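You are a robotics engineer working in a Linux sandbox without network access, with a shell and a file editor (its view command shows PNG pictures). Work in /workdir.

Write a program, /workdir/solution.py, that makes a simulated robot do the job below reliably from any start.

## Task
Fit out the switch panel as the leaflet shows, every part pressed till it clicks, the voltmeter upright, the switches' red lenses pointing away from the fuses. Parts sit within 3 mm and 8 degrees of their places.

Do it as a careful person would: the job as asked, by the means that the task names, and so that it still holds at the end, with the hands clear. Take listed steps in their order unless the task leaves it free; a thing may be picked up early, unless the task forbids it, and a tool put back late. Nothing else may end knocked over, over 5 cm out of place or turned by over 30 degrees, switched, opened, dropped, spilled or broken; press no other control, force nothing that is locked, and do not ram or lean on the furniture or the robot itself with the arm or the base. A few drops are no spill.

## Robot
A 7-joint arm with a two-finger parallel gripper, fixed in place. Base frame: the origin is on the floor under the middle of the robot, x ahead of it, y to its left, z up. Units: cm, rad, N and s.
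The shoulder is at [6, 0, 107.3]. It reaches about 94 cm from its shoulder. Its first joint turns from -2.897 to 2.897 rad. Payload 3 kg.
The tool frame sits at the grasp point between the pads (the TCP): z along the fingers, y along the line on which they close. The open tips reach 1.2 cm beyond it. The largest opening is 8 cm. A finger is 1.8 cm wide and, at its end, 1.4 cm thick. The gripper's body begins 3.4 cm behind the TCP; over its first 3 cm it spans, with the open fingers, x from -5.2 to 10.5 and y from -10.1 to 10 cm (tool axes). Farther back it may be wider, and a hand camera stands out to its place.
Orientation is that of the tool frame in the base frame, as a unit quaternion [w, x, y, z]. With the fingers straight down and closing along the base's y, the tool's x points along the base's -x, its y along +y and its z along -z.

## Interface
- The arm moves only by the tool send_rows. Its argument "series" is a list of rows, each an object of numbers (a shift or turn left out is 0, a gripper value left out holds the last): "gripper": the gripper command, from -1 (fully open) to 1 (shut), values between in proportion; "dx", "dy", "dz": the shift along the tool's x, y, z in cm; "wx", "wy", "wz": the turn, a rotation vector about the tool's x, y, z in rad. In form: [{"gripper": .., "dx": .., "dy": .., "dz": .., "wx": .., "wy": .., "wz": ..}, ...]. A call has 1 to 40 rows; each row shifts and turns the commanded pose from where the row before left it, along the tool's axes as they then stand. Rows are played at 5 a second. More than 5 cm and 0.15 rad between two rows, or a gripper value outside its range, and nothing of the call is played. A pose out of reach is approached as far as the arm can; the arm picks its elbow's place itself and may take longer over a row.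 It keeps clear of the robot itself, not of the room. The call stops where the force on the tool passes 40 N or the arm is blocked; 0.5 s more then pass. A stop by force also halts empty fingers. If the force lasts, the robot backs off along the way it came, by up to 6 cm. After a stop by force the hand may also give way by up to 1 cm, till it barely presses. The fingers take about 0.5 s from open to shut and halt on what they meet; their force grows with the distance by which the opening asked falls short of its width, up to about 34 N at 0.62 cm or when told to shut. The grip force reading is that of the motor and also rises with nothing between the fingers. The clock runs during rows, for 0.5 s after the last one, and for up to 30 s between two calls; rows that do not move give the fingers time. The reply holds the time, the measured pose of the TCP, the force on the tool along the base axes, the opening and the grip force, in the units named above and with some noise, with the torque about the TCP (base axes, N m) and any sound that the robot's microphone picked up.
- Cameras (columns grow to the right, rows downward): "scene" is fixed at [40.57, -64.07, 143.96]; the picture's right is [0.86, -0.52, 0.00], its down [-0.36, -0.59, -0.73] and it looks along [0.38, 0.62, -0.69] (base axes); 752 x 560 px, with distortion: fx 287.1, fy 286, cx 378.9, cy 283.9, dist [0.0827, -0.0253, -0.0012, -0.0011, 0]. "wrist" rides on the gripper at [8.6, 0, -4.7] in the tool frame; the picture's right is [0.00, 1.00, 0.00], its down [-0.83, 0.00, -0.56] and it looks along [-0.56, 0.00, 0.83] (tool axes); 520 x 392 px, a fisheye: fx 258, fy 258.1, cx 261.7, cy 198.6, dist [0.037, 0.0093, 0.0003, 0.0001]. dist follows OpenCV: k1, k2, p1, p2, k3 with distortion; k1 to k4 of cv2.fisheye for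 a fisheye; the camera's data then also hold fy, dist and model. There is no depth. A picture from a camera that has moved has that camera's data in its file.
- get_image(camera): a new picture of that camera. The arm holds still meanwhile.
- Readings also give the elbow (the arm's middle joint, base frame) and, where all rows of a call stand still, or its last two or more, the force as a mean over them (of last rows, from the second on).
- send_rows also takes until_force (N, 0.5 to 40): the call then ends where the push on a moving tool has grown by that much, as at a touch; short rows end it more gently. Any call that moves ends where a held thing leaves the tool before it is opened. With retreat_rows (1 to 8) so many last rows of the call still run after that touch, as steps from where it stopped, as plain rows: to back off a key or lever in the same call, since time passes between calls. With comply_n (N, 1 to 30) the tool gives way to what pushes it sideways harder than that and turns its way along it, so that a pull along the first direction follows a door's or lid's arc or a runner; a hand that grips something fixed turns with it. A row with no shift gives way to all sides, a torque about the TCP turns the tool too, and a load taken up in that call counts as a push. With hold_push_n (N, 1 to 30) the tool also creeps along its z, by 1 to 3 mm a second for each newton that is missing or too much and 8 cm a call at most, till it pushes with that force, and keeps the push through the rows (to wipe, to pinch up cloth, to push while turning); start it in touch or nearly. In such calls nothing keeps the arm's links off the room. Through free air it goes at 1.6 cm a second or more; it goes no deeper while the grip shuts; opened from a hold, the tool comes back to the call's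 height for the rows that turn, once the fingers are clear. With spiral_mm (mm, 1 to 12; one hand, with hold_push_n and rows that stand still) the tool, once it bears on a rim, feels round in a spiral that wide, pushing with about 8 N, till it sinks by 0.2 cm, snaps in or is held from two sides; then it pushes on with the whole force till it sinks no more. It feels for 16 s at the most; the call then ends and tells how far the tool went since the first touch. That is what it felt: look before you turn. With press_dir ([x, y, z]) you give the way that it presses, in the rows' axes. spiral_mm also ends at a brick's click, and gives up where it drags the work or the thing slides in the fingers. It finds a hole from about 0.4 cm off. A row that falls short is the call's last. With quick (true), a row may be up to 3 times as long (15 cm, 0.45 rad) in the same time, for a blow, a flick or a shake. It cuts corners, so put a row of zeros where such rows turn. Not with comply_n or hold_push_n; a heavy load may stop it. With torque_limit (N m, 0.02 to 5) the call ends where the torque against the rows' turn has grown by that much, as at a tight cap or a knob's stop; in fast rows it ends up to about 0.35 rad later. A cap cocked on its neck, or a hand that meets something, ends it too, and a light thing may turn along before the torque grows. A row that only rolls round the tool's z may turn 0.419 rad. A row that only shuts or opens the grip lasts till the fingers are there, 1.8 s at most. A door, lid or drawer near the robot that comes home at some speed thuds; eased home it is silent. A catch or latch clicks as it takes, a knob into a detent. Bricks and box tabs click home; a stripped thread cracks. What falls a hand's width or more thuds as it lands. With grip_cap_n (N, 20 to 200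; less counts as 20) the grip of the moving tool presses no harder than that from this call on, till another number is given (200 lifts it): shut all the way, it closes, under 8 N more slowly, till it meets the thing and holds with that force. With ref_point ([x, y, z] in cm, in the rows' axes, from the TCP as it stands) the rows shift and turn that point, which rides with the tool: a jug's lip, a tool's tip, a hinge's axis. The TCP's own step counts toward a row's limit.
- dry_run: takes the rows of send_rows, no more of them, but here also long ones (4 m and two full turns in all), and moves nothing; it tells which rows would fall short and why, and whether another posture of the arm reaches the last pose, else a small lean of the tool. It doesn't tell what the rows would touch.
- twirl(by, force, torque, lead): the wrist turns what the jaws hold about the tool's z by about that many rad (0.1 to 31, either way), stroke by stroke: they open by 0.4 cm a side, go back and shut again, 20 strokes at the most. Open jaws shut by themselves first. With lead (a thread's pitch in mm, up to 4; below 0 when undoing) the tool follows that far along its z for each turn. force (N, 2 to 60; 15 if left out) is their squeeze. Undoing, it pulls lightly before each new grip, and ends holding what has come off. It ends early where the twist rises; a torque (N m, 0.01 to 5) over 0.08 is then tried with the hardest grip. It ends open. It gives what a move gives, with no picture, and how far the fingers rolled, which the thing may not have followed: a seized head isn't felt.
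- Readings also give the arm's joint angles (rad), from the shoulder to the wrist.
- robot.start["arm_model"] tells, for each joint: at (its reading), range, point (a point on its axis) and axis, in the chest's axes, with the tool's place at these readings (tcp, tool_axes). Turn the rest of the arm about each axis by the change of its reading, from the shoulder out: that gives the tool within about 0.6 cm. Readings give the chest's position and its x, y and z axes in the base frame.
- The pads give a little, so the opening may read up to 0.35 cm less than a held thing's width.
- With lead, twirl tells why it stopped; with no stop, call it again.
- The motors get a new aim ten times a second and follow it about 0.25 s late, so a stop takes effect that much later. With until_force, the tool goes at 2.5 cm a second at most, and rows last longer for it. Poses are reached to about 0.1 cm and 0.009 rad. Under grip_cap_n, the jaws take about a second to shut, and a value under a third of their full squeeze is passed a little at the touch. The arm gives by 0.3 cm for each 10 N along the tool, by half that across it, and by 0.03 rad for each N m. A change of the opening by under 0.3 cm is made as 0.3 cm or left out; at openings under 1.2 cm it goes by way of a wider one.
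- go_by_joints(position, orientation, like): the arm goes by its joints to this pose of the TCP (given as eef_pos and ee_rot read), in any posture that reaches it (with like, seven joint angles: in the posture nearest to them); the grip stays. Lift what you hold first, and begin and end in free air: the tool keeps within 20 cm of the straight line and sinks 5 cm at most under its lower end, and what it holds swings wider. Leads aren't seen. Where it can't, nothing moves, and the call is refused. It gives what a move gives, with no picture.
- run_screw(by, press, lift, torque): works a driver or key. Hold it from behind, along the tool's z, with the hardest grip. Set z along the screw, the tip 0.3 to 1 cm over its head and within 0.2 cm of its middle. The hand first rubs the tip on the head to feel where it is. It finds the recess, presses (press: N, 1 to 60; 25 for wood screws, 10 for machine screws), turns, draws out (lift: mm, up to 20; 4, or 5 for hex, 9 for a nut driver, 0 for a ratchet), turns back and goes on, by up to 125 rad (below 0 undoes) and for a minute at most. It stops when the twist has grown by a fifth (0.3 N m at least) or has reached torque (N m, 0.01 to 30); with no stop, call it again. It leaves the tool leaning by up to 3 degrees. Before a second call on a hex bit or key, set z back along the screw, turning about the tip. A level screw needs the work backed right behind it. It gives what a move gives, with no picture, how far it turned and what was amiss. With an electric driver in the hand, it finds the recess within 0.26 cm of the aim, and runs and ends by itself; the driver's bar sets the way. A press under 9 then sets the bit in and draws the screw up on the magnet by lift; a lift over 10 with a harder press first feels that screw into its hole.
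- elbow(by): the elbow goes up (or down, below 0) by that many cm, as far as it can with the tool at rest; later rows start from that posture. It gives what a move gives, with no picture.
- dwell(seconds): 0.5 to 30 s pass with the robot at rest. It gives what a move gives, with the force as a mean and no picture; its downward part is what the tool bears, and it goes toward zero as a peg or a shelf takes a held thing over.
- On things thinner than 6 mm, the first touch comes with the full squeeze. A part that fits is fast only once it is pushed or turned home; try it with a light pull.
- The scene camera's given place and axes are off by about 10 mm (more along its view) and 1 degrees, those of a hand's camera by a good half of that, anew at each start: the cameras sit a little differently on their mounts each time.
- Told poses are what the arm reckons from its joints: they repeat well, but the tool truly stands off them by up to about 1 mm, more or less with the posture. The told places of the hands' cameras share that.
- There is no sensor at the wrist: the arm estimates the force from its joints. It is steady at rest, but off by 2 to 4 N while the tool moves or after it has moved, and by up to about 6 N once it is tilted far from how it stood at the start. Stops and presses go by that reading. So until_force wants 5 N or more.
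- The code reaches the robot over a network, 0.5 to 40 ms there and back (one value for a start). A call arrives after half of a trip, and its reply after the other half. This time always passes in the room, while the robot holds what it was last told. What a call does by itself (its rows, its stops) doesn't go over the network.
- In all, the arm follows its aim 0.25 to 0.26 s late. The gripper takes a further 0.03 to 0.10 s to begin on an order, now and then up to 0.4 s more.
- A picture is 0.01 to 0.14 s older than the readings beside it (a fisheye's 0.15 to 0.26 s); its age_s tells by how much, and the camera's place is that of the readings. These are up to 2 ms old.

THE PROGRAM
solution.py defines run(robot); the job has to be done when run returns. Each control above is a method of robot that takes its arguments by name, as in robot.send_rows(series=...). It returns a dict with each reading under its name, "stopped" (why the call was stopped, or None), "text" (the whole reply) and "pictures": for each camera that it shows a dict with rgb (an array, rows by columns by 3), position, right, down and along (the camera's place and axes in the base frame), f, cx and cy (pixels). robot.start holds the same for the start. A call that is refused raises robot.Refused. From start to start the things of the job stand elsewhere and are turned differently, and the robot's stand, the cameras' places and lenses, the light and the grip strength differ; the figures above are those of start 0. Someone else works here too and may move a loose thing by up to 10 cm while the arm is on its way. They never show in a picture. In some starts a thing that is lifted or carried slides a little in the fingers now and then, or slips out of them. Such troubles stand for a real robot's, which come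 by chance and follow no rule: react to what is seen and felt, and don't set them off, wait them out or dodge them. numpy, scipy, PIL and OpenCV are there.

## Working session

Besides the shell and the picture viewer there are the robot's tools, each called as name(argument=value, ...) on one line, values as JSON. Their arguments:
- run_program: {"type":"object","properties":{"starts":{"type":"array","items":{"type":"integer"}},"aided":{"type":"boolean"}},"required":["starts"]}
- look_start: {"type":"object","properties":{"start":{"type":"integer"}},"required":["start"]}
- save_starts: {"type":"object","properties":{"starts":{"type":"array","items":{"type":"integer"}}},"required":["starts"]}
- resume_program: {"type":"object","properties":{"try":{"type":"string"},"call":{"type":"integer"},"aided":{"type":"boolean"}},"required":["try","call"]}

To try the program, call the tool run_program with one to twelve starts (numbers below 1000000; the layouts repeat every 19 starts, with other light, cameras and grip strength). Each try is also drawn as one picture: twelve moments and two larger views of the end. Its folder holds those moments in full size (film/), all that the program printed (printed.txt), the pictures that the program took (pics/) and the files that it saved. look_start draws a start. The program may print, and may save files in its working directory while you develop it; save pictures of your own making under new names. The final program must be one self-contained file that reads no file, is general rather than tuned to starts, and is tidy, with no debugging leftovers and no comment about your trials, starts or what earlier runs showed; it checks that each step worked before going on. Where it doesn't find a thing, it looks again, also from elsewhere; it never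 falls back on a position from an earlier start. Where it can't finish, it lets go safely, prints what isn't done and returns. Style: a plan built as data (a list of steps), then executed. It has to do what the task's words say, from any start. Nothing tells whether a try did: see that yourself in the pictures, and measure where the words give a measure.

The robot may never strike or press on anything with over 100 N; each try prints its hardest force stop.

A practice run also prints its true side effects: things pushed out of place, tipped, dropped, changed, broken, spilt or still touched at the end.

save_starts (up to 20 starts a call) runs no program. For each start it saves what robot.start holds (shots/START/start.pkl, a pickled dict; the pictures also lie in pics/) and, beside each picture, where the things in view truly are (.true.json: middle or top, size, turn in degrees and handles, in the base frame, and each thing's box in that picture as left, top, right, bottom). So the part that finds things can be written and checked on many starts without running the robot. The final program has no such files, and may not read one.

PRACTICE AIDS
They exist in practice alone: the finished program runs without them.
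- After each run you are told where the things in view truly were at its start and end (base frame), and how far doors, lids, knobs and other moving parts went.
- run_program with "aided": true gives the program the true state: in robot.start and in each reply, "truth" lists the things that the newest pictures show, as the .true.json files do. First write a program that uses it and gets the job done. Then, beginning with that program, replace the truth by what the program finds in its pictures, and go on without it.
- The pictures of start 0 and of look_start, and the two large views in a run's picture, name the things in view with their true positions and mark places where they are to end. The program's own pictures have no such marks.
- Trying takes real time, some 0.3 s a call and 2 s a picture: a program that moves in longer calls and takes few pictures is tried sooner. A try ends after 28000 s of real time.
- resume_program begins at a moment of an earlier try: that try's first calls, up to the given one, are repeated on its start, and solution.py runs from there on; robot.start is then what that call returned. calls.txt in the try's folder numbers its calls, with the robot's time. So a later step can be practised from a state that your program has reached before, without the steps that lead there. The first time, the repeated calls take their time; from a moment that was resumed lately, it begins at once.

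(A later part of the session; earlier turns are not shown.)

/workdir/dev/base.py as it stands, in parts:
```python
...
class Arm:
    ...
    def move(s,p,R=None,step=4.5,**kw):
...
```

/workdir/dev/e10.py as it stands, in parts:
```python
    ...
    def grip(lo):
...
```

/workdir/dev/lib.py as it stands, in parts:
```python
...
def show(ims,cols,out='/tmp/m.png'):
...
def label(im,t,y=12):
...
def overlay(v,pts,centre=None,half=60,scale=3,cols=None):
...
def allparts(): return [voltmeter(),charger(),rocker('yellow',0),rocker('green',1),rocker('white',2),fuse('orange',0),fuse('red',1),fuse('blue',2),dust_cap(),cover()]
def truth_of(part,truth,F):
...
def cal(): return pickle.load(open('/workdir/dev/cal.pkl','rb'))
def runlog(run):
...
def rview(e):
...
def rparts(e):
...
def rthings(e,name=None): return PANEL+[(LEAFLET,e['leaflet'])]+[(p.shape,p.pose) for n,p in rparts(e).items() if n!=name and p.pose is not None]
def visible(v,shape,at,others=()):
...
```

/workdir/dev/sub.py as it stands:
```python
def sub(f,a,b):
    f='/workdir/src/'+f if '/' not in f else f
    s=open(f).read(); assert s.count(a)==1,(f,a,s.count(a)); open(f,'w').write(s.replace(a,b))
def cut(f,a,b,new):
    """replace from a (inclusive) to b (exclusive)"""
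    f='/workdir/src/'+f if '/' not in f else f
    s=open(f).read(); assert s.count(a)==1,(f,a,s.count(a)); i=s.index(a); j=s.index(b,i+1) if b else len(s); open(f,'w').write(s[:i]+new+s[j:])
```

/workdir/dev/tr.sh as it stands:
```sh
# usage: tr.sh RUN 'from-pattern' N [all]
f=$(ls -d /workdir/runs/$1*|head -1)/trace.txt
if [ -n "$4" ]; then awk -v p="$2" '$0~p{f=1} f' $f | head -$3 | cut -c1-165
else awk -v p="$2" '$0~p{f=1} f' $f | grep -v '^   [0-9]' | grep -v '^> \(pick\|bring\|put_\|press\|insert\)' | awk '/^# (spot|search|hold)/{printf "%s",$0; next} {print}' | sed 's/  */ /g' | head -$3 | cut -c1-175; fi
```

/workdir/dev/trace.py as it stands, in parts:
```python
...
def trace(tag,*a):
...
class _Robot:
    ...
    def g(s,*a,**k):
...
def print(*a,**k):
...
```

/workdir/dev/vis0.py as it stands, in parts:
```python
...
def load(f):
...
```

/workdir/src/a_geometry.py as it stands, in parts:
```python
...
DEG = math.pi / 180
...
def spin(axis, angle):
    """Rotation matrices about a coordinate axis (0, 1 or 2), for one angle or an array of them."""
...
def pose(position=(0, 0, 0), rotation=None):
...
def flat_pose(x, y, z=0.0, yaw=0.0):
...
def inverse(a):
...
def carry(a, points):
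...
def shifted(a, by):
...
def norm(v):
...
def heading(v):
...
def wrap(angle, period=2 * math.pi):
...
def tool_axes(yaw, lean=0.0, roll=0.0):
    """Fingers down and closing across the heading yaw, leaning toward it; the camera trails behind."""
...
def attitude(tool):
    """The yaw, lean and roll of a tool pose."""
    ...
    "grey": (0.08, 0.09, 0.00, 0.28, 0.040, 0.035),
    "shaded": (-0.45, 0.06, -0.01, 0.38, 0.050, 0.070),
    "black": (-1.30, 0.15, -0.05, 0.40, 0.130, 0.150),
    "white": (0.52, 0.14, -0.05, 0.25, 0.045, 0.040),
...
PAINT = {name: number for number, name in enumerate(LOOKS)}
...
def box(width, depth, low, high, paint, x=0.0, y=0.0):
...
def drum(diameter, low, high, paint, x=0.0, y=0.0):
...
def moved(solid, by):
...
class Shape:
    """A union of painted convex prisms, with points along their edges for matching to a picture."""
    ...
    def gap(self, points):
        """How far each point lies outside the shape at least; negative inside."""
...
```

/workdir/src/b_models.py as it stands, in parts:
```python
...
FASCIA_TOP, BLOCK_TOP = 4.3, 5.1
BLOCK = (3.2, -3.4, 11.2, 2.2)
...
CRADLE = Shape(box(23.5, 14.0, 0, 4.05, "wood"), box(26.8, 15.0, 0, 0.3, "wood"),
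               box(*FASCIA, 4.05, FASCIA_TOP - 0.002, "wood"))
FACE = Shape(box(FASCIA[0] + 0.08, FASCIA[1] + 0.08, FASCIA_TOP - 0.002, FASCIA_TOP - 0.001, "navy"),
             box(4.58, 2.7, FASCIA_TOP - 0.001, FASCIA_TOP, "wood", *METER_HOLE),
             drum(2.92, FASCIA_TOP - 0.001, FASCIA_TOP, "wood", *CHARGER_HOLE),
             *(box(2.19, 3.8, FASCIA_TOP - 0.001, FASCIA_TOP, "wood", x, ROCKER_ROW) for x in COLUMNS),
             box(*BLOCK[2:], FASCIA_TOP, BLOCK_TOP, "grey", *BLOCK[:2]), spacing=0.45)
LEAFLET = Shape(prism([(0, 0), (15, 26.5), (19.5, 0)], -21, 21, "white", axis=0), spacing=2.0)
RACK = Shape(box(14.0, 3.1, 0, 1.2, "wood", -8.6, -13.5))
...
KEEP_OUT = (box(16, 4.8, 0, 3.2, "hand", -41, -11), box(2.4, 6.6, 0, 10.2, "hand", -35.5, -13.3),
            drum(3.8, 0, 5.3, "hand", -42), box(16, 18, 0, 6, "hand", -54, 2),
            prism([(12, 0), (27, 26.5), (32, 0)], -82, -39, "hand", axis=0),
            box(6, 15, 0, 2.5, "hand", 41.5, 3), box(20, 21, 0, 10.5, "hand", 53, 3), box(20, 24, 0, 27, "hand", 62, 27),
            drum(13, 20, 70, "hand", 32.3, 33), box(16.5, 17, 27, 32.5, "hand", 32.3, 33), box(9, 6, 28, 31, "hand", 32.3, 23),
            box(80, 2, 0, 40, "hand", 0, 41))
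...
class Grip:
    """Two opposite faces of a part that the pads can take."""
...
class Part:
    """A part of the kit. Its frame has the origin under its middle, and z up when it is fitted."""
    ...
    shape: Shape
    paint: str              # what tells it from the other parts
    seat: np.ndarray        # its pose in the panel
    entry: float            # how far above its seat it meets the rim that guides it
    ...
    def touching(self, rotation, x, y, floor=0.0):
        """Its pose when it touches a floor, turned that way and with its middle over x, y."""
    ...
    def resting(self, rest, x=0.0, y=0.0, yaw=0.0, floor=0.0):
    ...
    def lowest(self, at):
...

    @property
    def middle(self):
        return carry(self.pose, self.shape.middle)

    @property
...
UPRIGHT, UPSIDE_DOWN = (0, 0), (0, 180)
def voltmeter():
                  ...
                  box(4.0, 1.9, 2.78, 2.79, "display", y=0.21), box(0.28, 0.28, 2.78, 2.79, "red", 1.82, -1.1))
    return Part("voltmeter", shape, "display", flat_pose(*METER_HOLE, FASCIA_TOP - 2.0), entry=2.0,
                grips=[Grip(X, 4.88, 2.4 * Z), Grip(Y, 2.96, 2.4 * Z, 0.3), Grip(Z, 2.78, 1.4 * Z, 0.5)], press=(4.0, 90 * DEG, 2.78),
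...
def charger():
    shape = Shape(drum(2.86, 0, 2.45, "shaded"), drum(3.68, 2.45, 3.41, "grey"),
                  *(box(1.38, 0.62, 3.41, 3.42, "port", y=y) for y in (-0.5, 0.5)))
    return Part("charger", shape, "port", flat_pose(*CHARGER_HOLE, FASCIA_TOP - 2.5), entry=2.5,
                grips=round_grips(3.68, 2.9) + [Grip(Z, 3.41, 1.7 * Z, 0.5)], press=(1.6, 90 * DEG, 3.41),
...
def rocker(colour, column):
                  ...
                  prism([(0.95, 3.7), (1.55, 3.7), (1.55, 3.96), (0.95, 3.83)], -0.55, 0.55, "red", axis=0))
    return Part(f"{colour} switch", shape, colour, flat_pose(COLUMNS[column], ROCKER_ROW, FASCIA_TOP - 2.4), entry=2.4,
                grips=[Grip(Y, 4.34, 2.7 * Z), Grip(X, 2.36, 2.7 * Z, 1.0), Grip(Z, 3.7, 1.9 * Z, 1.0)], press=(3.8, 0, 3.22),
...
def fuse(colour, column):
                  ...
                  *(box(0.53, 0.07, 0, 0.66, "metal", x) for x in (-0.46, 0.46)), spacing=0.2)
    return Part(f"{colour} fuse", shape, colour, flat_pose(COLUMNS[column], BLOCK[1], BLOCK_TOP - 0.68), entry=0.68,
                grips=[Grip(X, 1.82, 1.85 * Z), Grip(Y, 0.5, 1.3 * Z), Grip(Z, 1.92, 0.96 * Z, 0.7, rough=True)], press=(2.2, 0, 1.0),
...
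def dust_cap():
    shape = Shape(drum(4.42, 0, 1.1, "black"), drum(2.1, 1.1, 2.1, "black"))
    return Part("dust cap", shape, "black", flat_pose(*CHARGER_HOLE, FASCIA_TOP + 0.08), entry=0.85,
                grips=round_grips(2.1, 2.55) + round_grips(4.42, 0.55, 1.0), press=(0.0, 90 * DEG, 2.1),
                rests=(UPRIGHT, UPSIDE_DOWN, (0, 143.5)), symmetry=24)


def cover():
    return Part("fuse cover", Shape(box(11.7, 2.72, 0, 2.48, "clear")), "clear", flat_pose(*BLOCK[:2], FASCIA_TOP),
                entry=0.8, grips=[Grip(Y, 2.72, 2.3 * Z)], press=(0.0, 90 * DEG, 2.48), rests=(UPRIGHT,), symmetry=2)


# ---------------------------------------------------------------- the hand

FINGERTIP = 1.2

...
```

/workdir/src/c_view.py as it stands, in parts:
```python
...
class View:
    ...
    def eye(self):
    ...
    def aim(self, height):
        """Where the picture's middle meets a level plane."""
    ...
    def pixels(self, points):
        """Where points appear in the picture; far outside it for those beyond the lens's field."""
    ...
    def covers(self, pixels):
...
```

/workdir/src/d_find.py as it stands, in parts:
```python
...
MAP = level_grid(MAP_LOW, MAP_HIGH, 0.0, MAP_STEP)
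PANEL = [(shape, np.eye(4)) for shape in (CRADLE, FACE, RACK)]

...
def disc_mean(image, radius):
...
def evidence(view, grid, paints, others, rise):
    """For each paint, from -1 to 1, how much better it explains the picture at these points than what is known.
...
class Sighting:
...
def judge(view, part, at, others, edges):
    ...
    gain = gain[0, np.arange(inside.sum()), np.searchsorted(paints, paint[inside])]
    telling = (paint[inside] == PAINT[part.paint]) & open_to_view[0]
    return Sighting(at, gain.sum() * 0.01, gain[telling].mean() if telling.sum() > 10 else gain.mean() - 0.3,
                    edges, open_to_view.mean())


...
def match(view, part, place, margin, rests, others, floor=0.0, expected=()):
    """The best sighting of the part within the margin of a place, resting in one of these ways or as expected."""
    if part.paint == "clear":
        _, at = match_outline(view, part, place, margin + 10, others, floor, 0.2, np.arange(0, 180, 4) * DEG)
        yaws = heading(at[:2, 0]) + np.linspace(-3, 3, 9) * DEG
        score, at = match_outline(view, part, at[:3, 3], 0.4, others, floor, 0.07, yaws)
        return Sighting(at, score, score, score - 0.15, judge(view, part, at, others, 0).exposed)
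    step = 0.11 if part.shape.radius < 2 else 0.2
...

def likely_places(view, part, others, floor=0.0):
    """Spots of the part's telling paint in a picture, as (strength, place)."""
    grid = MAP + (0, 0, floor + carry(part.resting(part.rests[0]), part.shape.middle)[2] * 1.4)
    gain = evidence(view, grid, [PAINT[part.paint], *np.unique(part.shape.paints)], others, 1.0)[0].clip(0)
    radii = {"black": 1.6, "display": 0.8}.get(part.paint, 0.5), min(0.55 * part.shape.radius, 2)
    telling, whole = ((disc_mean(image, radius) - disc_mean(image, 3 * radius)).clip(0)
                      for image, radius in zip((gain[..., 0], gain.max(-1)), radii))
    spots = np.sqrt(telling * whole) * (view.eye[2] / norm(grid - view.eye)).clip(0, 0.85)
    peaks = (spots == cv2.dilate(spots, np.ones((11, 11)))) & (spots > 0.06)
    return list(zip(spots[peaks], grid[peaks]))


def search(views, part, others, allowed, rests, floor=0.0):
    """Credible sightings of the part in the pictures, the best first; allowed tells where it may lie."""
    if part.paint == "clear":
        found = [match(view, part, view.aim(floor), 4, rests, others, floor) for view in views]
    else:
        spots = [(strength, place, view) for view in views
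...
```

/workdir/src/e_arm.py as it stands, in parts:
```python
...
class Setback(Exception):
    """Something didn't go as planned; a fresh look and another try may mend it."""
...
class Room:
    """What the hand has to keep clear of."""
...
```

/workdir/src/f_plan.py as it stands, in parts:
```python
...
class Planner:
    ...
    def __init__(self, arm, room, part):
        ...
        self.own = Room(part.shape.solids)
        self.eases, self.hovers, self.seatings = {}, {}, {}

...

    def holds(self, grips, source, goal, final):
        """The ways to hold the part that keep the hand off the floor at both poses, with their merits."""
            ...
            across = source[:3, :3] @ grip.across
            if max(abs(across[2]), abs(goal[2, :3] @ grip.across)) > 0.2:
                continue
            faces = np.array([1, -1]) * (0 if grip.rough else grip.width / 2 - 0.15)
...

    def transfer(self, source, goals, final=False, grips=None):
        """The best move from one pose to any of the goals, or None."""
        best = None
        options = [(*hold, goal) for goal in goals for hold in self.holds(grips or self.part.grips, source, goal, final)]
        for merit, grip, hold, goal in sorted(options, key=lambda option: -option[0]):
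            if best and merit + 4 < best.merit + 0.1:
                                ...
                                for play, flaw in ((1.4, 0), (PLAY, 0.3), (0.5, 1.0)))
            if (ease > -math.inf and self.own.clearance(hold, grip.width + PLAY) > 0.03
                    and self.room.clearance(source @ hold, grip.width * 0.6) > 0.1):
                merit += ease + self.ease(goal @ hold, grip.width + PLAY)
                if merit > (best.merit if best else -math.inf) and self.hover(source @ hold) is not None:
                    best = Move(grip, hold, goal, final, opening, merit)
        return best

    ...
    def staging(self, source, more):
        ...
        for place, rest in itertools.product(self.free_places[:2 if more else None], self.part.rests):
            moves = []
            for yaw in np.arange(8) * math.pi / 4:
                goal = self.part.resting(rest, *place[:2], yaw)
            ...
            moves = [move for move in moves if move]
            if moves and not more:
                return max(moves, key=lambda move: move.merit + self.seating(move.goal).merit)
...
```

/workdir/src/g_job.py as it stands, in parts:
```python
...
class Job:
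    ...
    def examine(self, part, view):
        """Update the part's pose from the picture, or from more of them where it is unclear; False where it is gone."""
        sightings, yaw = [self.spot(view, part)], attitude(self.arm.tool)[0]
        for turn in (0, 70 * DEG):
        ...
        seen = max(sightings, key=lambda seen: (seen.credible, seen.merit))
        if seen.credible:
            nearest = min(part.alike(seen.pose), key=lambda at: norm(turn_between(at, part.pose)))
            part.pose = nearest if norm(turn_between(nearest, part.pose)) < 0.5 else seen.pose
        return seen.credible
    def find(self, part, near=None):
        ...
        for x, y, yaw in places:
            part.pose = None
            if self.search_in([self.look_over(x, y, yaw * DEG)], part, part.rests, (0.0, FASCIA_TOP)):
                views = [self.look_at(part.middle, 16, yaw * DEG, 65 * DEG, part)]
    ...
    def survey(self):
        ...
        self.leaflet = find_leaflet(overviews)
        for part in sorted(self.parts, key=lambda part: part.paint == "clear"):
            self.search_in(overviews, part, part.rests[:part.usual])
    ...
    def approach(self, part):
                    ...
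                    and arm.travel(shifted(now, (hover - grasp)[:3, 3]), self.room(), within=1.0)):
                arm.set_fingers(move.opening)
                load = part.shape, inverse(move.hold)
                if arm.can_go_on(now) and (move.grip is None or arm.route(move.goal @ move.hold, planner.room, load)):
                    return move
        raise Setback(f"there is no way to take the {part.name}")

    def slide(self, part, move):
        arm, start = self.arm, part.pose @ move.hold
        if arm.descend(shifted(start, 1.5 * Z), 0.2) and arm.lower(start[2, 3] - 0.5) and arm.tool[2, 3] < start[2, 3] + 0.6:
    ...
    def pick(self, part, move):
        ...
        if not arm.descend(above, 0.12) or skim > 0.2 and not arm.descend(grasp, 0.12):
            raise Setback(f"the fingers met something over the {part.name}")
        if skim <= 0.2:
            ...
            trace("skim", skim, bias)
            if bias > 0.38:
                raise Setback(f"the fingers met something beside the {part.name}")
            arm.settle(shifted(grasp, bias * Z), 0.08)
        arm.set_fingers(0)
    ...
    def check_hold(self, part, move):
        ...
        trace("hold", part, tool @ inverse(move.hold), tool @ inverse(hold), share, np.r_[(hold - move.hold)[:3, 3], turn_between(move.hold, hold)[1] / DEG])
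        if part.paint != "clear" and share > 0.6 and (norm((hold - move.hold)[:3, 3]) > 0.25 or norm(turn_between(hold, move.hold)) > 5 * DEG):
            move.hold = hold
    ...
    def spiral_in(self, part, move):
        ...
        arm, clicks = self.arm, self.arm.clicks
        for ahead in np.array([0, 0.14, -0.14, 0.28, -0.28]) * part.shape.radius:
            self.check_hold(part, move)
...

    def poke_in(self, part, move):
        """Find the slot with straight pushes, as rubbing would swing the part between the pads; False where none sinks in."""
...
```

```bash
cd /workdir; export OMP_NUM_THREADS=1 OPENBLAS_NUM_THREADS=1; for r in runs/03[89]_* runs/041*; do awk '/^> pick fuse cover/{f=1} /^> bring|^!/{if(f) printf "%s ", w; f=0} f{w=$0; sub(/.* w/,"",w); sub(/ .*/,"",w)}' $r/trace.txt; done; echo; sh dev/tr.sh 041_start4 'DROP fuse cover' 16; awk '/DROP charger/{f=1} f' runs/041_start4/trace.txt | grep picture | head -12 | tr '\n' ' '
cat > /tmp/a.py <<'P'
exec(open('/workdir/dev/lib.py').read())
L=runlog('041_start4'); ims=[]
for k in range(14,26):
    e=L[k]; p=rparts(e)['charger']; v=rview(e); t=truth_of(p,e['truth'],e['frame'])
    if t is None or not v.covers(v.pixels(t[0])): continue
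    ims.append(label(overlay(v,t[0][None],half=42,scale=3),str(k)))
    grid=MAP+(0,0,2.4); g=evidence(v,grid,[PAINT['port'],PAINT['grey'],PAINT['shaded']],rthings(e,'charger'),1.0)[0]
    m=norm(grid[...,:2]-t[0][:2])<1.3; print(k,t[0],g[m].mean(0))
show(ims,4)
P
python /tmp/a.py
```

```text
2.73 2.73 2.72 2.69 2.70 2.72 2.72 2.64 2.72 2.73 2.74 2.71 2.70 2.39 2.39 2.39 2.72 2.69 7.68 7.92 7.84 
! DROP fuse cover 6 15 [7.51 8.88 9.88]
! Setback: deliberate drop.
> recover
> find fuse cover
# search fuse cover [-3.34 14.09 1.24] yaw 19.0 true-est [-0.01 -0.13 0.16] tyaw 18 tilt 90
# space fuse cover 
 [sup 1.0 col 1.01 edge 0.86 exp 1.00] [-3.39 13.91 1.24] yaw 18.5 true-est [0.04 0.05 0.16] tyaw 18 tilt 90
> approach fuse cover
# plan fuse cover stage w6.254417785831657 o7.65 rough True merit 0.2 pick [ 75. -10. 0.] place [-195. -10. 0.] at [26. 3. 0.] hold [-3.27 -0.41 1.47]
# spot fuse cover [sup 0.5 col 0.55 edge 0.40 exp 0.87] [-3.29 14.02 1.24] yaw 17.8 true-est [-0.06 -0.06 0.16] tyaw 18 tilt 90
# spot fuse cover [sup 0.8 col 0.82 edge 0.67 exp 1.00] [-3.34 13.96 1.24] yaw 19.2 true-est [-0.01 -0. 0.16] tyaw 18 tilt 90
# skim 0.13 -0.01
! Setback: the fingers closed to 2.8 cm on the fuse cover.
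> recover
> approach fuse cover
# plan fuse cover stage w6.242390973355561 o7.64 rough True merit 0.1 pick [ 75. -10. 0.] place [-195. -10. 0.] at [26. 3. 0.] hold [-3.26 -0.38 1.47]
   68 picture 14    72 picture 15    76 picture 16    80 picture 17    84 picture 18    88 picture 19    92 picture 20    96 picture 21    100 picture 22    104 picture 23    108 picture 24    112 picture 25 14 [-16.654  -2.01    1.7  ] [-0.937  0.57  -0.199]
15 [-16.654  -2.01    1.7  ] [-0.95   0.53  -0.302]
16 [-16.654  -2.01    1.7  ] [-0.872  0.467 -0.151]
17 [-16.654  -2.01    1.7  ] [-0.949  0.522 -0.321]
18 [-16.654  -2.01    1.7  ] [-0.94   0.58  -0.212]
19 [-16.654  -2.01    1.7  ] [-0.243  0.168 -0.053]
20 [-16.654  -2.01    1.7  ] [-0.603 -0.363 -0.34 ]
22 [-16.654  -2.01    1.7  ] [-0.928  0.371 -0.299]
23 [-16.654  -2.01    1.7  ] [-0.701  0.534  0.001]
24 [-16.654  -2.01    1.7  ] [-0.914  0.391 -0.145]
25 [-16.654  -2.01    1.7  ] [-0.006  0.011  0.051]
```

View /tmp/m.png

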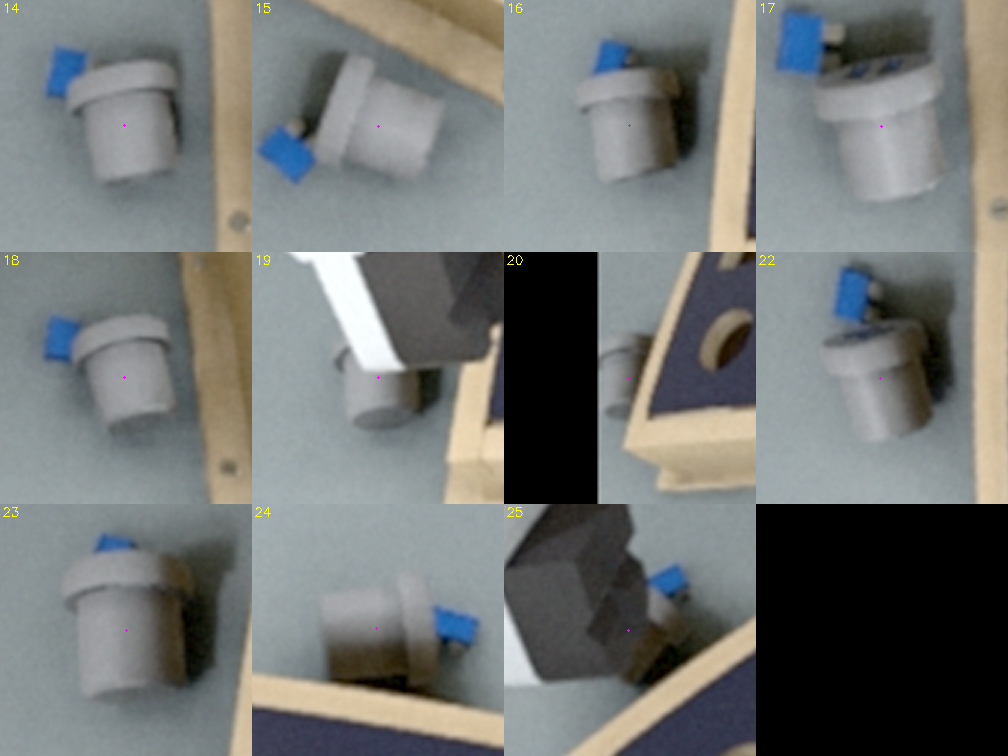

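```bash
cd /workdir; export OMP_NUM_THREADS=1 OPENBLAS_NUM_THREADS=1; cat > dev/evalcharger.py <<'P'
exec(open('/workdir/dev/lib.py').read())
def variant(kind):
    p=charger()
    if kind!='A':
        p.shape=Shape(drum(2.86, 0, 2.45, "grey"), drum(3.68, 2.45, 3.41, "grey"),*(box(1.38, 0.62, 3.41, 3.42, "port", y=y) for y in (-0.5, 0.5)))
    if kind=='B': p.paint='grey'
    return p
jobs=[]
for r in sorted(glob.glob('/workdir/runs/03[89]_*')+glob.glob('/workdir/runs/041_*')):
    L=runlog(os.path.basename(r)); n=0
    for k in range(7,min(len(L),26)):
        e=dict(L[k]); 
        if k<13: e.update(frame=L[13]['frame'],offset=L[13]['offset'],leaflet=L[13]['leaflet'],poses=L[13]['poses'])
        t=truth_of(charger(),e['truth'],e['frame'])
        if t is None or e['held'] or t[0][2]>2.5: continue
        if norm(rview(e).aim(1.7)-t[0])<13: jobs.append((r[-11:],k,e,t))
def one(j):
    r,k,e,t=j; v=rview(e); out=[]
    for kind in sys.argv[1]:
        p=variant(kind); th=rthings(e,'charger')
        f=search([v],p,th,lambda pl:abs(pl[0])<44 and -22<pl[1]<38 and not over_panel(pl),p.rests if t[2]>20 else p.rests[:1])
        if not f: out.append((9,9,0,0)); continue
        s=f[0]; out.append((norm(t[0]-carry(s.pose,p.shape.middle)),abs(wrap(t[1]-heading(s.pose[:2,0]),math.pi))/DEG,s.colour,s.edges))
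    return r,k,t[2],norm(v.eye-t[0]),out
import multiprocessing as mp
cv2.setNumThreads(1)
with mp.Pool(2) as Q: R=Q.map(one,jobs)
for name,sel in (('far',lambda r:r[2]<20 and r[3]>22),('near',lambda r:r[2]<20 and r[3]<=22),('lying',lambda r:r[2]>20)):
    A=np.array([r[4] for r in R if sel(r)])
    for i,kind in enumerate(sys.argv[1]):
        a=A[:,i]; ok=a[:,0]<1
        print(name,kind,'n',len(a),'miss',(a[:,0]==9).sum(),'wrong',((a[:,0]>1)&(a[:,0]!=9)).sum(),*([] if not ok.any() else ['err',np.percentile(a[ok,0],[50,100]).round(2),'yaw',np.percentile(a[ok,1],[50,100]).round(1),'col',np.percentile(a[ok,2],[0,50]).round(2),'edge',np.percentile(a[ok,3],[0,50]).round(2)]))
P
timeout 550 python dev/evalcharger.py ABC
```

```text
far A n 21 miss 0 wrong 0 err [0.11 0.22] yaw [0.9 5.6] col [0.37 0.52] edge [0.55 0.77]
far B n 21 miss 0 wrong 1 err [0.11 0.22] yaw [1.1 6.7] col [0.26 0.54] edge [0.57 0.83]
far C n 21 miss 0 wrong 0 err [0.11 0.22] yaw [1.  6.7] col [0.37 0.51] edge [0.56 0.82]
near A n 35 miss 2 wrong 0 err [0.11 0.29] yaw [1. 4.] col [0.14 0.36] edge [0.41 0.71]
near B n 35 miss 3 wrong 1 err [0.13 0.29] yaw [0.9 4.8] col [0.19 0.65] edge [0.57 0.83]
near C n 35 miss 4 wrong 0 err [0.13 0.29] yaw [0.8 5. ] col [0.14 0.35] edge [0.43 0.84]
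lying A n 6 miss 6 wrong 0
lying B n 6 miss 1 wrong 0 err [0.14 0.21] yaw [19.3 70.9] col [0.23 0.39] edge [0.7  0.75]
lying C n 6 miss 2 wrong 0 err [0.15 0.22] yaw [19.2 71. ] col [0.09 0.17] edge [0.73 0.77]
```

```bash
cd /workdir; export OMP_NUM_THREADS=1 OPENBLAS_NUM_THREADS=1; cat > /tmp/e.py <<'P'
exec(open('/workdir/dev/sub.py').read())
sub('b_models.py','''    "shaded": (-0.45, 0.06, -0.01, 0.38, 0.050, 0.070),
''','')
sub('b_models.py','drum(2.86, 0, 2.45, "shaded")','drum(2.86, 0, 2.45, "grey")')
sub('b_models.py','''    paint: str              # what tells it from the other parts
''','''    marks: tuple            # the paints that tell it from the other parts
''')
sub('b_models.py','shape, "display", flat','shape, ("display",), flat')
sub('b_models.py','shape, "port", flat','shape, ("port", "grey"), flat')
sub('b_models.py','switch", shape, colour, flat','switch", shape, (colour,), flat')
sub('b_models.py','fuse", shape, colour, flat','fuse", shape, (colour,), flat')
sub('b_models.py','shape, "black", flat','shape, ("black",), flat')
sub('b_models.py','rests=(UPRIGHT, UPSIDE_DOWN, (0, 143.5))','rests=(UPRIGHT, (0, 90), UPSIDE_DOWN, (0, 143.5))')
cut('b_models.py','def cover():','# ---------------------------------------------------------------- the hand','''def cover():
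    grips = [Grip(Y, 2.72, 2.3 * Z), *(Grip(Y, 2.72, x * X + 1.5 * Z, 1.0) for x in (-4.8, 4.8)),
             *(Grip(Z, 2.48, np.array([x, y, 1.24]), 1.0) for x in (-5.1, 5.1) for y in (-0.5, 0.5))]
    return Part("fuse cover", Shape(box(11.7, 2.72, 0, 2.48, "clear")), ("clear",), flat_pose(*BLOCK[:2], FASCIA_TOP),
                entry=0.8, grips=grips, press=(0.0, 90 * DEG, 2.48), rests=(UPRIGHT, (1, 90), (1, -90)), symmetry=2)


''')
sub('b_models.py','''    @property
    def middle(self):
        return carry(self.pose, self.shape.middle)
''','''    def rolled(self, angle):
        """Its pose if it lies where it is, but rolled about its x axis."""
        return self.touching(self.pose[:3, :3] @ spin(0, angle), *self.middle[:2], self.lowest(self.pose))

    @property
    def clear(self):
        return "clear" in self.marks

    @property
    def middle(self):
        return carry(self.pose, self.shape.middle)
''')
sub('d_find.py','''    telling = (paint[inside] == PAINT[part.paint]) & open_to_view[0]
    return Sighting(at, gain.sum() * 0.01, gain[telling].mean() if telling.sum() > 10 else gain.mean() - 0.3,
                    edges, open_to_view.mean())
''','''    marks = [gain[(paint[inside] == PAINT[mark]) & open_to_view[0]] for mark in part.marks]
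    colour = max((mark.mean() - 0.15 * rank for rank, mark in enumerate(marks) if len(mark) > 10), default=gain.mean() - 0.3)
    return Sighting(at, gain.sum() * 0.01, colour, edges, open_to_view.mean())
''')
sub('d_find.py','''    if part.paint == "clear":
        _, at = match_outline''','''    if part.clear:
        _, at = match_outline''')
sub('d_find.py','''        return Sighting(at, score, score, score - 0.15, judge''','''        for known in expected:
            turn = spin(2, wrap(heading(at[:2, 0]) - heading(known[:2, 0]), math.pi))
            at = part.touching(turn @ known[:3, :3], *at[:2, 3], floor)
        return Sighting(at, score, score, score - 0.15, judge''')
sub('d_find.py','''    if part.paint == "clear":
        return max(guesses''','''    if part.clear:
        return max(guesses''')
sub('d_find.py','''    if part.paint == "clear":
        found =''','''    if part.clear:
        found =''')
cut('d_find.py','def likely_places','def search(','''def likely_places(view, part, others, floor=0.0):
    """Spots of the part's telling paints in a picture, as (strength, place)."""
    def spots_of(image, radius):
        return (disc_mean(image, radius) - disc_mean(image, 3 * radius)).clip(0)

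    grid = MAP + (0, 0, floor + carry(part.resting(part.rests[0]), part.shape.middle)[2] * 1.4)
    paints = list(np.unique(part.shape.paints))
    gain = evidence(view, grid, paints, others, 1.0)[0].clip(0)
    telling = sum(spots_of(gain[..., paints.index(PAINT[mark])], MARK_RADIUS.get(mark, 0.5)) / (1 + 2 * rank)
                  for rank, mark in enumerate(part.marks))
    spots = np.sqrt(telling * spots_of(gain.max(-1), min(0.55 * part.shape.radius, 2)))
    spots *= (view.eye[2] / norm(grid - view.eye)).clip(0, 0.85)
    peaks = (spots == cv2.dilate(spots, np.ones((11, 11)))) & (spots > 0.06)
    return list(zip(spots[peaks], grid[peaks]))


''')
sub('d_find.py','''PANEL = [''','''MARK_RADIUS = {"black": 1.6, "grey": 1.4, "display": 0.8}
PANEL = [''')
sub('g_job.py','key=lambda part: part.paint == "clear"','key=lambda part: part.clear')
sub('g_job.py','if part.paint != "clear" and share','if not part.clear and share')
sub('f_plan.py','''            if max(abs(across[2]), abs(goal[2, :3] @ grip.across)) > 0.2:
''','''            if max(abs(across[2]), abs(goal[2, :3] @ grip.across)) > 0.2 or final and norm(grip.centre[:2]) > 1:
''')
P
python /tmp/e.py; grep -n "\.paint\b" src/*.py dev/trace.py dev/lib.py; sed -i 's/^def variant(kind):/def variant(kind):\n    return charger()/' dev/evalcharger.py; echo "for r in R:
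    if r[4][0][0]>1: print(r)" >> dev/evalcharger.py; timeout 550 python dev/evalcharger.py A
```

```text
src/d_find.py:92:    telling = (paint[inside] == PAINT[part.paint]) & open_to_view[0]
src/d_find.py:150:    if part.paint == "clear":
src/d_find.py:191:    if part.paint == "clear":
src/d_find.py:219:    gain = evidence(view, grid, [PAINT[part.paint], *np.unique(part.shape.paints)], others, 1.0)[0].clip(0)
src/d_find.py:220:    radii = {"black": 1.6, "display": 0.8}.get(part.paint, 0.5), min(0.55 * part.shape.radius, 2)
src/d_find.py:230:    if part.paint == "clear":
src/g_job.py:144:        for part in sorted(self.parts, key=lambda part: part.paint == "clear"):
src/g_job.py:249:        if part.paint != "clear" and share > 0.6 and (norm((hold - move.hold)[:3, 3]) > 0.25 or norm(turn_between(hold, move.hold)) > 5 * DEG):
far A n 21 miss 0 wrong 0 err [0.11 0.22] yaw [0.9 5.6] col [0.37 0.52] edge [0.55 0.77]
near A n 35 miss 2 wrong 0 err [0.11 0.29] yaw [1. 4.] col [0.14 0.36] edge [0.41 0.71]
lying A n 6 miss 6 wrong 0
('039_start12', 17, 0, np.float64(11.945777766444744), [(9, 9, 0, 0)])
('039_start12', 18, 0, np.float64(16.378617744097973), [(9, 9, 0, 0)])
('/041_start4', 14, 80, np.float64(26.251611350631133), [(9, 9, 0, 0)])
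('/041_start4', 15, 80, np.float64(25.641799976232367), [(9, 9, 0, 0)])
('/041_start4', 17, 80, np.float64(23.414533225920113), [(9, 9, 0, 0)])
('/041_start4', 18, 80, np.float64(29.272785252672648), [(9, 9, 0, 0)])
('/041_start4', 23, 80, np.float64(22.855371259798325), [(9, 9, 0, 0)])
('/041_start4', 24, 80, np.float64(26.092451483167835), [(9, 9, 0, 0)])Traceback (most recent call last):
  File "/tmp/e.py", line 2, in <module>
    sub('b_models.py','''    "shaded": (-0.45, 0.06, -0.01, 0.38, 0.050, 0.070),
    ~~~^^^^^^^^^^^^^^^^^^^^^^^^^^^^^^^^^^^^^^^^^^^^^^^^^^^^^^^^^^^^^^^^^^^^^^^^^
    ''','')
    ^^^^^^^
  File "<string>", line 3, in sub
AssertionError: ('/workdir/src/b_models.py', '    "shaded": (-0.45, 0.06, -0.01, 0.38, 0.050, 0.070),\n', 0)
```

```bash
cd /workdir; grep -n 'shaded\|marks\|"port"' src/*.py | cut -c1-170; head -c 300 /tmp/e.py | od -c | sed -n 1,12p
```

```text
src/a_geometry.py:111:    "shaded": (-0.45, 0.06, -0.01, 0.38, 0.050, 0.070),
src/a_geometry.py:121:    "port": (-0.45, -0.15, 0.27, 0.40, 0.220, 0.180),
src/b_models.py:100:    shape = Shape(drum(2.86, 0, 2.45, "shaded"), drum(3.68, 2.45, 3.41, "grey"),
src/b_models.py:101:                  *(box(1.38, 0.62, 3.41, 3.42, "port", y=y) for y in (-0.5, 0.5)))
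src/b_models.py:102:    return Part("charger", shape, "port", flat_pose(*CHARGER_HOLE, FASCIA_TOP - 2.5), entry=2.5,
src/e_arm.py:89:def between(*marks):
src/e_arm.py:90:    """Tool poses in small steps along marks of x, y, z, yaw, lean and roll."""
src/e_arm.py:91:    marks = np.array(marks)
src/e_arm.py:92:    counts = np.maximum(norm(np.diff(marks[:, :3], axis=0)) / 3.9, norm(np.diff(marks[:, 3:], axis=0)) / 0.125)
src/e_arm.py:93:    steps = (np.linspace(a, b, math.ceil(count - 0.1), endpoint=False) for a, b, count in zip(marks, marks[1:], counts))
src/e_arm.py:94:    return [pose(step[:3], tool_axes(*step[3:])) for step in itertools.chain(*steps, marks[-1:])]
src/e_arm.py:177:        marks = [self.tool, *path[:-2:3], *path[-2:]]
src/e_arm.py:178:        rows = [row((b - a)[:3, 3] @ a[:3, :3], turn_between(a, b)) for a, b in zip(marks, marks[1:])]
src/g_job.py:48:        marks = carry(part.pose, part.shape.corners * 0.8 + part.shape.middle * 0.2) if part else np.array([target]) + 5 * Z
src/g_job.py:54:            hidden = (first_hit(others, eye, unit(marks - eye))[0] < norm(marks - eye) - 0.2).mean()
0000000   e   x   e   c   (   o   p   e   n   (   '   /   w   o   r   k
0000020   d   i   r   /   d   e   v   /   s   u   b   .   p   y   '   )
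0000040   .   r   e   a   d   (   )   )  \n   s   u   b   (   '   b   _
0000060   m   o   d   e   l   s   .   p   y   '   ,   '   '   '        
0000100           "   s   h   a   d   e   d   "   :       (   -   0   .
0000120   4   5   ,       0   .   0   6   ,       -   0   .   0   1   ,
0000140       0   .   3   8   ,       0   .   0   5   0   ,       0   .
0000160   0   7   0   )   ,  \n   '   '   '   ,   '   '   )  \n   s   u
0000200   b   (   '   b   _   m   o   d   e   l   s   .   p   y   '   ,
0000220   '   d   r   u   m   (   2   .   8   6   ,       0   ,       2
0000240   .   4   5   ,       "   s   h   a   d   e   d   "   )   '   ,
0000260   '   d   r   u   m   (   2   .   8   6   ,       0   ,       2
```

```bash
cd /workdir; export OMP_NUM_THREADS=1 OPENBLAS_NUM_THREADS=1; sed -i "2s/b_models.py/a_geometry.py/" /tmp/e.py; python /tmp/e.py && grep -n "\.paint\b" src/*.py dev/trace.py dev/lib.py; timeout 550 python dev/evalcharger.py A
```

```text
far A n 21 miss 0 wrong 0 err [0.11 0.22] yaw [1.  6.7] col [0.41 0.53] edge [0.56 0.82]
near A n 35 miss 4 wrong 0 err [0.13 0.29] yaw [0.8 3.1] col [0.26 0.5 ] edge [0.43 0.84]
lying A n 6 miss 0 wrong 1 err [0.14 0.22] yaw [19.3 71. ] col [0.08 0.24] edge [0.7  0.75]
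('/039_start0', 18, 0, np.float64(13.839811400654728), [(9, 9, 0, 0)])
('039_start12', 13, 0, np.float64(19.523059330270804), [(9, 9, 0, 0)])
('039_start12', 17, 0, np.float64(11.945777766444744), [(9, 9, 0, 0)])
('039_start12', 18, 0, np.float64(16.378617744097973), [(9, 9, 0, 0)])
('/041_start4', 24, 80, np.float64(26.092451483167835), [(np.float64(21.150572844457933), 55.265207190109464, np.float32(0.66495764), np.float64(0.3611111111111111))])
```

```bash
cd /workdir; export OMP_NUM_THREADS=1 OPENBLAS_NUM_THREADS=1; cat > /tmp/a.py <<'P'
exec(open('/workdir/dev/lib.py').read())
ims=[]
for r,k in (('039_start0',18),('039_start12',13),('039_start12',17),('039_start12',18)):
    e=runlog(r)[k]; p=rparts(e)['charger']; v=rview(e); t=truth_of(p,e['truth'],e['frame']); th=rthings(e,'charger')
    s=match(v,p,p.middle,1.5,p.rests[:1],th,0,[p.pose]); print(r,k,t[0],t[0]-carry(s.pose,p.shape.middle),'%.2f %.2f %.2f'%(s.colour,s.edges,s.exposed),[(round(a,2),b[:2]) for a,b in sorted(likely_places(v,p,th),key=lambda x:-x[0])[:3]])
    ims.append(overlay(v,visible(v,p.shape,s.pose,th),half=60,scale=2))
show(ims,4)
P
python /tmp/a.py
```

```text
039_start0 18 [-23.974   5.975   1.7  ] [ 0.097 -0.071 -0.01 ] 0.29 0.40 1.00 [(np.float32(0.4), array([-24.8,   6.4])), (np.float32(0.27), array([-21.6,   6.4])), (np.float32(0.17), array([-19.2,  -6.8]))]
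039_start12 13 [-37.277  13.201   1.7  ] [-7.094  7.44  -0.01 ] -0.97 0.11 1.00 [(np.float32(0.28), array([-38.4,  14.4])), (np.float32(0.21), array([-26.4,  10.8])), (np.float32(0.19), array([-46.4,  14.4]))]
039_start12 17 [-37.277  13.201   1.7  ] [ 0.885 -0.376 -0.01 ] 0.22 0.49 1.00 [(np.float32(0.19), array([-39.2,  14. ])), (np.float32(0.15), array([-27.6,  14.8])), (np.float32(0.11), array([-47.6,  14.4]))]
039_start12 18 [-37.277  13.201   1.7  ] [ 0.174  0.008 -0.01 ] 0.38 0.74 1.00 [(np.float32(0.32), array([-37.6,  14.4])), (np.float32(0.2), array([-41.2,  -0. ])), (np.float32(0.19), array([-44.4,  -1.6]))]
```

View /tmp/m.png

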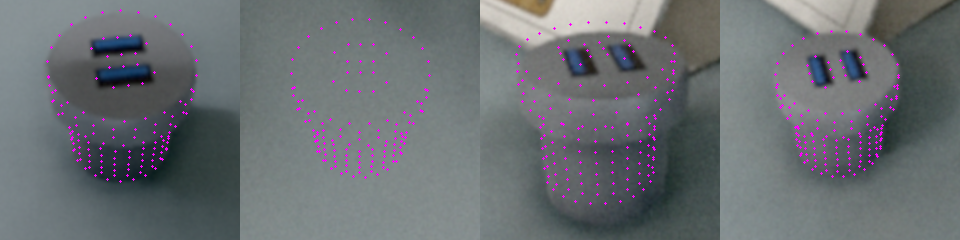

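```bash
cd /workdir; export OMP_NUM_THREADS=1 OPENBLAS_NUM_THREADS=1; cat > /tmp/e.py <<'P'
exec(open('/workdir/dev/sub.py').read())
sub('g_job.py','''        sightings, yaw = [self.spot''','''        if part.clear and abs(part.pose[2, 0]) > 0.5:
            return True     # set down on its end a moment ago, it shows too little outline; the fingers will tell
        sightings, yaw = [self.spot''')
sub('g_job.py','''                if seen.credible:
                    part.pose = seen.pose
''','''                if seen.credible and seen.edges > 0.45:
                    part.pose = seen.pose
''')
sub('g_job.py','''            arm.set_fingers(move.opening)
            raise Setback(f"the fingers closed to {width:.1f} cm on the {part.name}")
''','''            arm.set_fingers(move.opening)
            part.pose = None
            raise Setback(f"the fingers closed to {width:.1f} cm on the {part.name}")
        if part.clear and not move.grip.rough and abs(width + 0.05 - move.grip.width) > 0.12:
            arm.set_fingers(move.opening)
            part.pose = part.rolled(math.pi / 2 if abs(part.pose[2, 1]) < 0.5 else -math.asin(round(part.pose[2, 1])))
            raise Setback(f"the {part.name} lies on another side")
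''')
cut('g_job.py','        for ahead in np.array([0, 0.14','    def poke_in','''        came_near = False
        for ahead in np.array([0, 0.14, -0.14, 0.28, -0.28]) * part.shape.radius:
            self.check_hold(part, move)
            seated = move.goal @ move.hold
            if arm.descend(shifted(seated, ahead * np.cross(seated[:3, 1], Z) + (part.entry + 0.5) * Z), 0.12):
                came_near = True
                arm.feel_in(10)
                trace("felt", ahead, arm.tool[2, 3] - seated[2, 3], (arm.tool - seated)[:2, 3], arm.clicks - clicks)
                if arm.clicks == clicks and arm.tool[2, 3] < seated[2, 3] + 0.3 + 0.7 * (part.entry - 0.8):
                    arm.push(30)
                trace("pushed", arm.tool[2, 3] - seated[2, 3], arm.clicks - clicks)
                if arm.clicks > clicks or arm.tool[2, 3] < seated[2, 3] + 0.2 * part.entry:
                    return True
            arm.shift((seated[2, 3] + max(part.entry, 2.1) + 1.2 - arm.tool[2, 3]) * Z, pace=0.5)
        if part.clear and not came_near:
            # Its closed side has met the fuses: it is upside down.
            grasp, part.pose = part.pose @ move.hold, part.rolled(math.pi)
            move.hold = inverse(part.pose) @ grasp
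        return False

''')
sub('g_job.py','''            if bias > 0.38:
''','''            if bias > 0.38:
                part.pose = None
''')
sub('g_job.py','''            raise Setback(f"the fingers met something over the {part.name}")''','''            part.pose = None
            raise Setback(f"the fingers met something over the {part.name}")''')
P
python /tmp/e.py; cat > dev/evalcover.py <<'P'
exec(open('/workdir/dev/lib.py').read())
C=cal()
class FA(Arm):
    def __init__(s,F): s.frame=F; s.out_of_reach=[]
def one(a):
    s,n,rest=a
    found=pickle.load(open('/workdir/dev/found%d.pkl'%s,'rb')); arm=FA(C[s][0])
    parts={p.name:p for p in allparts()}
    for m,p in parts.items(): p.pose=p.seat if m!='fuse cover' else found[m]
    p=parts[n]
    room=Room([*CRADLE.solids,FACE.solids[-1],*RACK.solids,*KEEP_OUT,moved(LEAFLET.solids[0],found['leaflet'])]+[moved(x,q.pose) for q in parts.values() if q is not p for x in q.shape.solids])
    rng=np.random.default_rng(s+int(rest[1])); out='%d %s %s:'%(s,n,rest);t0=time.time()
    for where in ('bench','bench'):
        for _ in range(200):
            p.pose=p.resting(rest,*rng.uniform((-25,-16),(25,12)),rng.uniform(0,6.28),0)
            if room.gap_to(p.shape,shifted(p.pose,0.5*Z))>0.3: break
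        out+=' | '
        for k in range(6):
            m=Planner(arm,room,p).next_move()
            if not m: out+='NONE%s'%p.middle.round(1); break
            out+='%.1f'%m.merit+('S' if m.grip is None else 'R'*m.grip.rough+'T'*(not m.sure))+('' if m.final else '%s>'%'xyz'[abs(m.goal[2,:3]).argmax()]); p.pose=m.goal
            if m.grip is not None and not m.sure: break
            if m.final: break
    return out+' [%.0fs]'%(time.time()-t0)
import multiprocessing as mp
cv2.setNumThreads(1)
with mp.Pool(2) as P:
    for o in P.imap(one,[(s,n,r) for s in map(int,sys.argv[1:]) for n,r in (('fuse cover',(0,90)),('fuse cover',(0,180)),('dust cap',(0,180)),('dust cap',(0,90)),('dust cap',(0,143.5)))]): print(o,flush=True)
P
timeout 560 python dev/evalcover.py 13 0 4
```

```text
13 fuse cover (0, 90): | 2.8Ry>1.2x>3.6z>4.2 | 3.5Ry>-0.2x>1.7z>4.2 [21s]
13 fuse cover (0, 180): | 2.6x>3.3z>4.2 | 1.7x>3.6z>4.2 [10s]
13 dust cap (0, 180): | 1.2Ty> | 0.5Ty> [147s]
13 dust cap (0, 90): | 2.9z>4.3 | 3.1Ry>4.8y>1.9z>4.3 [60s]
13 dust cap (0, 143.5): | 0.2Ty> | 2.5y>2.2z>4.3 [111s]
0 fuse cover (0, 90): | 3.3Ry>1.2x>2.2z>4.2 | 2.6x>3.6z>4.2 [18s]
0 fuse cover (0, 180): | 1.9x>3.6z>4.2 | 2.1x>3.6z>4.2 [16s]
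0 dust cap (0, 180): | 2.6Rz>-1.0Ty> | 1.9Tx> [245s]
0 dust cap (0, 90): | 4.7y>2.2z>4.3 | 3.5z>4.3 [46s]
0 dust cap (0, 143.5): | 2.9y>3.6z>4.3 | 3.1y>2.3z>4.3 [101s]
4 fuse cover (0, 90): | 2.5x>3.3z>4.2 | 0.2x>3.6z>4.2 [13s]
4 fuse cover (0, 180): | 2.6x>2.9z>4.2 | 2.1x>3.6z>4.2 [19s]
4 dust cap (0, 180): | 2.0Ty> | 0.2Ty> [133s]
4 dust cap (0, 90): | 4.8y>1.1z>4.3 | 4.8y>3.3z>4.3 [87s]
```

```bash
cd /workdir; export OMP_NUM_THREADS=1 OPENBLAS_NUM_THREADS=1; cat > /tmp/e.py <<'P'
exec(open('/workdir/dev/sub.py').read())
cut('f_plan.py','            moves = []\n','            if moves and not more','''            rolls = np.arange(8 if self.part.symmetry > 2 and rest[1] % 180 else 1) * math.pi / 4
            goals = [self.part.resting(rest, *place[:2], yaw) for yaw in np.arange(8) * math.pi / 4]
            moves = [self.transfer(source, [goal @ flat_pose(0, 0, 0, roll) for roll in rolls]) for goal in goals]
            moves = [move for move in moves if move and (more or self.seating(move.goal))]
''')
P
python /tmp/e.py; sed -i "s/(('fuse cover',(0,90)),('fuse cover',(0,180)),/(/" dev/evalcover.py; timeout 560 python dev/evalcover.py 13 0 4
```

```text
(no output)
```

```bash
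cd /workdir; export OMP_NUM_THREADS=1 OPENBLAS_NUM_THREADS=1; cat > /tmp/e.py <<'P'
exec(open('/workdir/dev/sub.py').read())
sub('f_plan.py','self.eases, self.hovers, self.seatings = {}, {}, {}','self.eases, self.hovers, self.seatings, self.known_holds = {}, {}, {}, {}')
cut('f_plan.py','    def holds(self','    def transfer(','''    def holds(self, grip, source, goal, final):
        """The ways to hold the part that keep the hand off the floor at both poses, with their merits."""
        key = grip, final, *np.round([*source[2, :3], *goal[2, :3]], 3)
        if key not in self.known_holds:
            self.known_holds[key] = list(self.work_out_holds(grip, source, goal, final))
        return self.known_holds[key]

    def work_out_holds(self, grip, source, goal, final):
        part, across = self.part, source[:3, :3] @ grip.across
        if max(abs(across[2]), abs(goal[2, :3] @ grip.across)) > 0.2 or final and norm(grip.centre[:2]) > 1:
            return
        floors = part.lowest(source), FASCIA_TOP + 0.1 if final else part.lowest(goal)
        faces = np.array([1, -1]) * (0 if grip.rough else grip.width / 2 - 0.15)
        for side, lean in itertools.product((-math.pi / 2, math.pi / 2), LEANS):
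            hold = inverse(source) @ pose(carry(source, grip.centre), tool_axes(heading(across) + side, lean))
            last_lean = attitude(goal @ hold)[1]
            if not -58 * DEG < last_lean < 46 * DEG or final and abs(last_lean) > part.slant + DEG:
                continue
            for at, floor in zip((source, goal), floors):
                hold = inverse(at) @ shifted(at @ hold, max(0.13 - headroom(at @ hold, floor), 0) * Z)
            for rise in (0, 0.5, 0.9):
                raised = shifted(hold, rise * source[2, :3])
                bite = min((part.shape.gap(carry(raised, PAD + face * Y)) < 0).sum() for face in faces) / 100
                if bite < (0.3 if rise else 0.08):
                    break
                if self.own.clearance(raised, grip.width + PLAY) > 0.03:
                    yield 2 * min(bite, 0.4) - grip.flaw - 1.5 * rise - lean ** 2 - last_lean ** 2, raised

''')
sub('f_plan.py','''        options = [(*hold, goal) for goal in goals for hold in self.holds(grips or self.part.grips, source, goal, final)]
        for merit, grip, hold, goal in sorted''','''        options = [(*hold, grip, goal) for goal in goals for grip in grips or self.part.grips
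                   for hold in self.holds(grip, source, goal, final)]
        for merit, hold, grip, goal in sorted''')
sub('f_plan.py','''            if (ease > -math.inf and self.own.clearance(hold, grip.width + PLAY) > 0.03
                    and self.room.clearance(source @ hold, grip.width * 0.6) > 0.1):
                merit += ease + self.ease(goal @ hold, grip.width + PLAY)
                if merit > (best.merit if best else -math.inf) and self.hover(source @ hold) is not None:
                    best = Move(grip, hold, goal, final, opening, merit)
''','''            least = best.merit if best else -math.inf
            if merit + ease + 2 > least:
                merit += ease + self.ease(goal @ hold, grip.width + PLAY)
                if (merit > least and self.room.clearance(source @ hold, grip.width * 0.6) > 0.1
                        and self.hover(source @ hold) is not None):
                    best = Move(grip, hold, goal, final, opening, merit)
''')
P
python /tmp/e.py; sed -e 's/^import multiprocessing.*/import cProfile,pstats; cProfile.run("print(one((13,\\"dust cap\\",(0,180))))","\/tmp\/prof"); pstats.Stats("\/tmp\/prof").sort_stats("cumtime").print_stats(16); sys.exit()/' dev/evalcover.py > /tmp/p.py; timeout 560 python /tmp/p.py | cut -c1-150 | grep -v '^$'
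```

```text
13 dust cap (0, 180): | 1.2Ty> | 0.5Ty> [150s]
Fri Dec 25 20:51:23 2026    /tmp/prof
         27318135 function calls (27317905 primitive calls) in 150.514 seconds
   Ordered by: cumulative time
   List reduced from 214 to 16 due to restriction <16>
   ncalls  tottime  percall  cumtime  percall filename:lineno(function)
        1    0.000    0.000  150.525  150.525 {built-in method builtins.exec}
        1    0.000    0.000  150.525  150.525 <string>:1(<module>)
        1    0.011    0.011  150.525  150.525 /tmp/p.py:5(one)
        2    0.000    0.000  150.351   75.175 /workdir/src/f_plan.py:190(next_move)
     7006    1.164    0.000  149.238    0.021 /workdir/src/f_plan.py:76(transfer)
     32/4    0.271    0.008  144.769   36.192 /workdir/src/f_plan.py:115(staging)
   561164    1.105    0.000  113.280    0.000 /workdir/src/f_plan.py:30(ease)
    65208    0.300    0.000  109.130    0.002 /workdir/src/e_arm.py:75(clearance)
   130420    7.921    0.000  108.435    0.001 /workdir/src/e_arm.py:70(gap_to)
189635/189443    0.257    0.000   80.468    0.000 {built-in method builtins.max}
   688840    1.152    0.000   80.211    0.000 /workdir/src/f_plan.py:84(<genexpr>)
   272229   28.094    0.000   80.138    0.000 /workdir/src/a_geometry.py:186(gap)
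   272229   49.979    0.000   49.979    0.000 {method 'reduceat' of 'numpy.ufunc' objects}
    23670    0.275    0.000   22.889    0.001 /workdir/src/e_arm.py:134(spare)
    23670    7.117    0.000   21.557    0.001 /workdir/src/e_arm.py:30(posture_for)
   373179    0.548    0.000   16.956    0.000 /workdir/src/a_geometry.py:73(norm)
```

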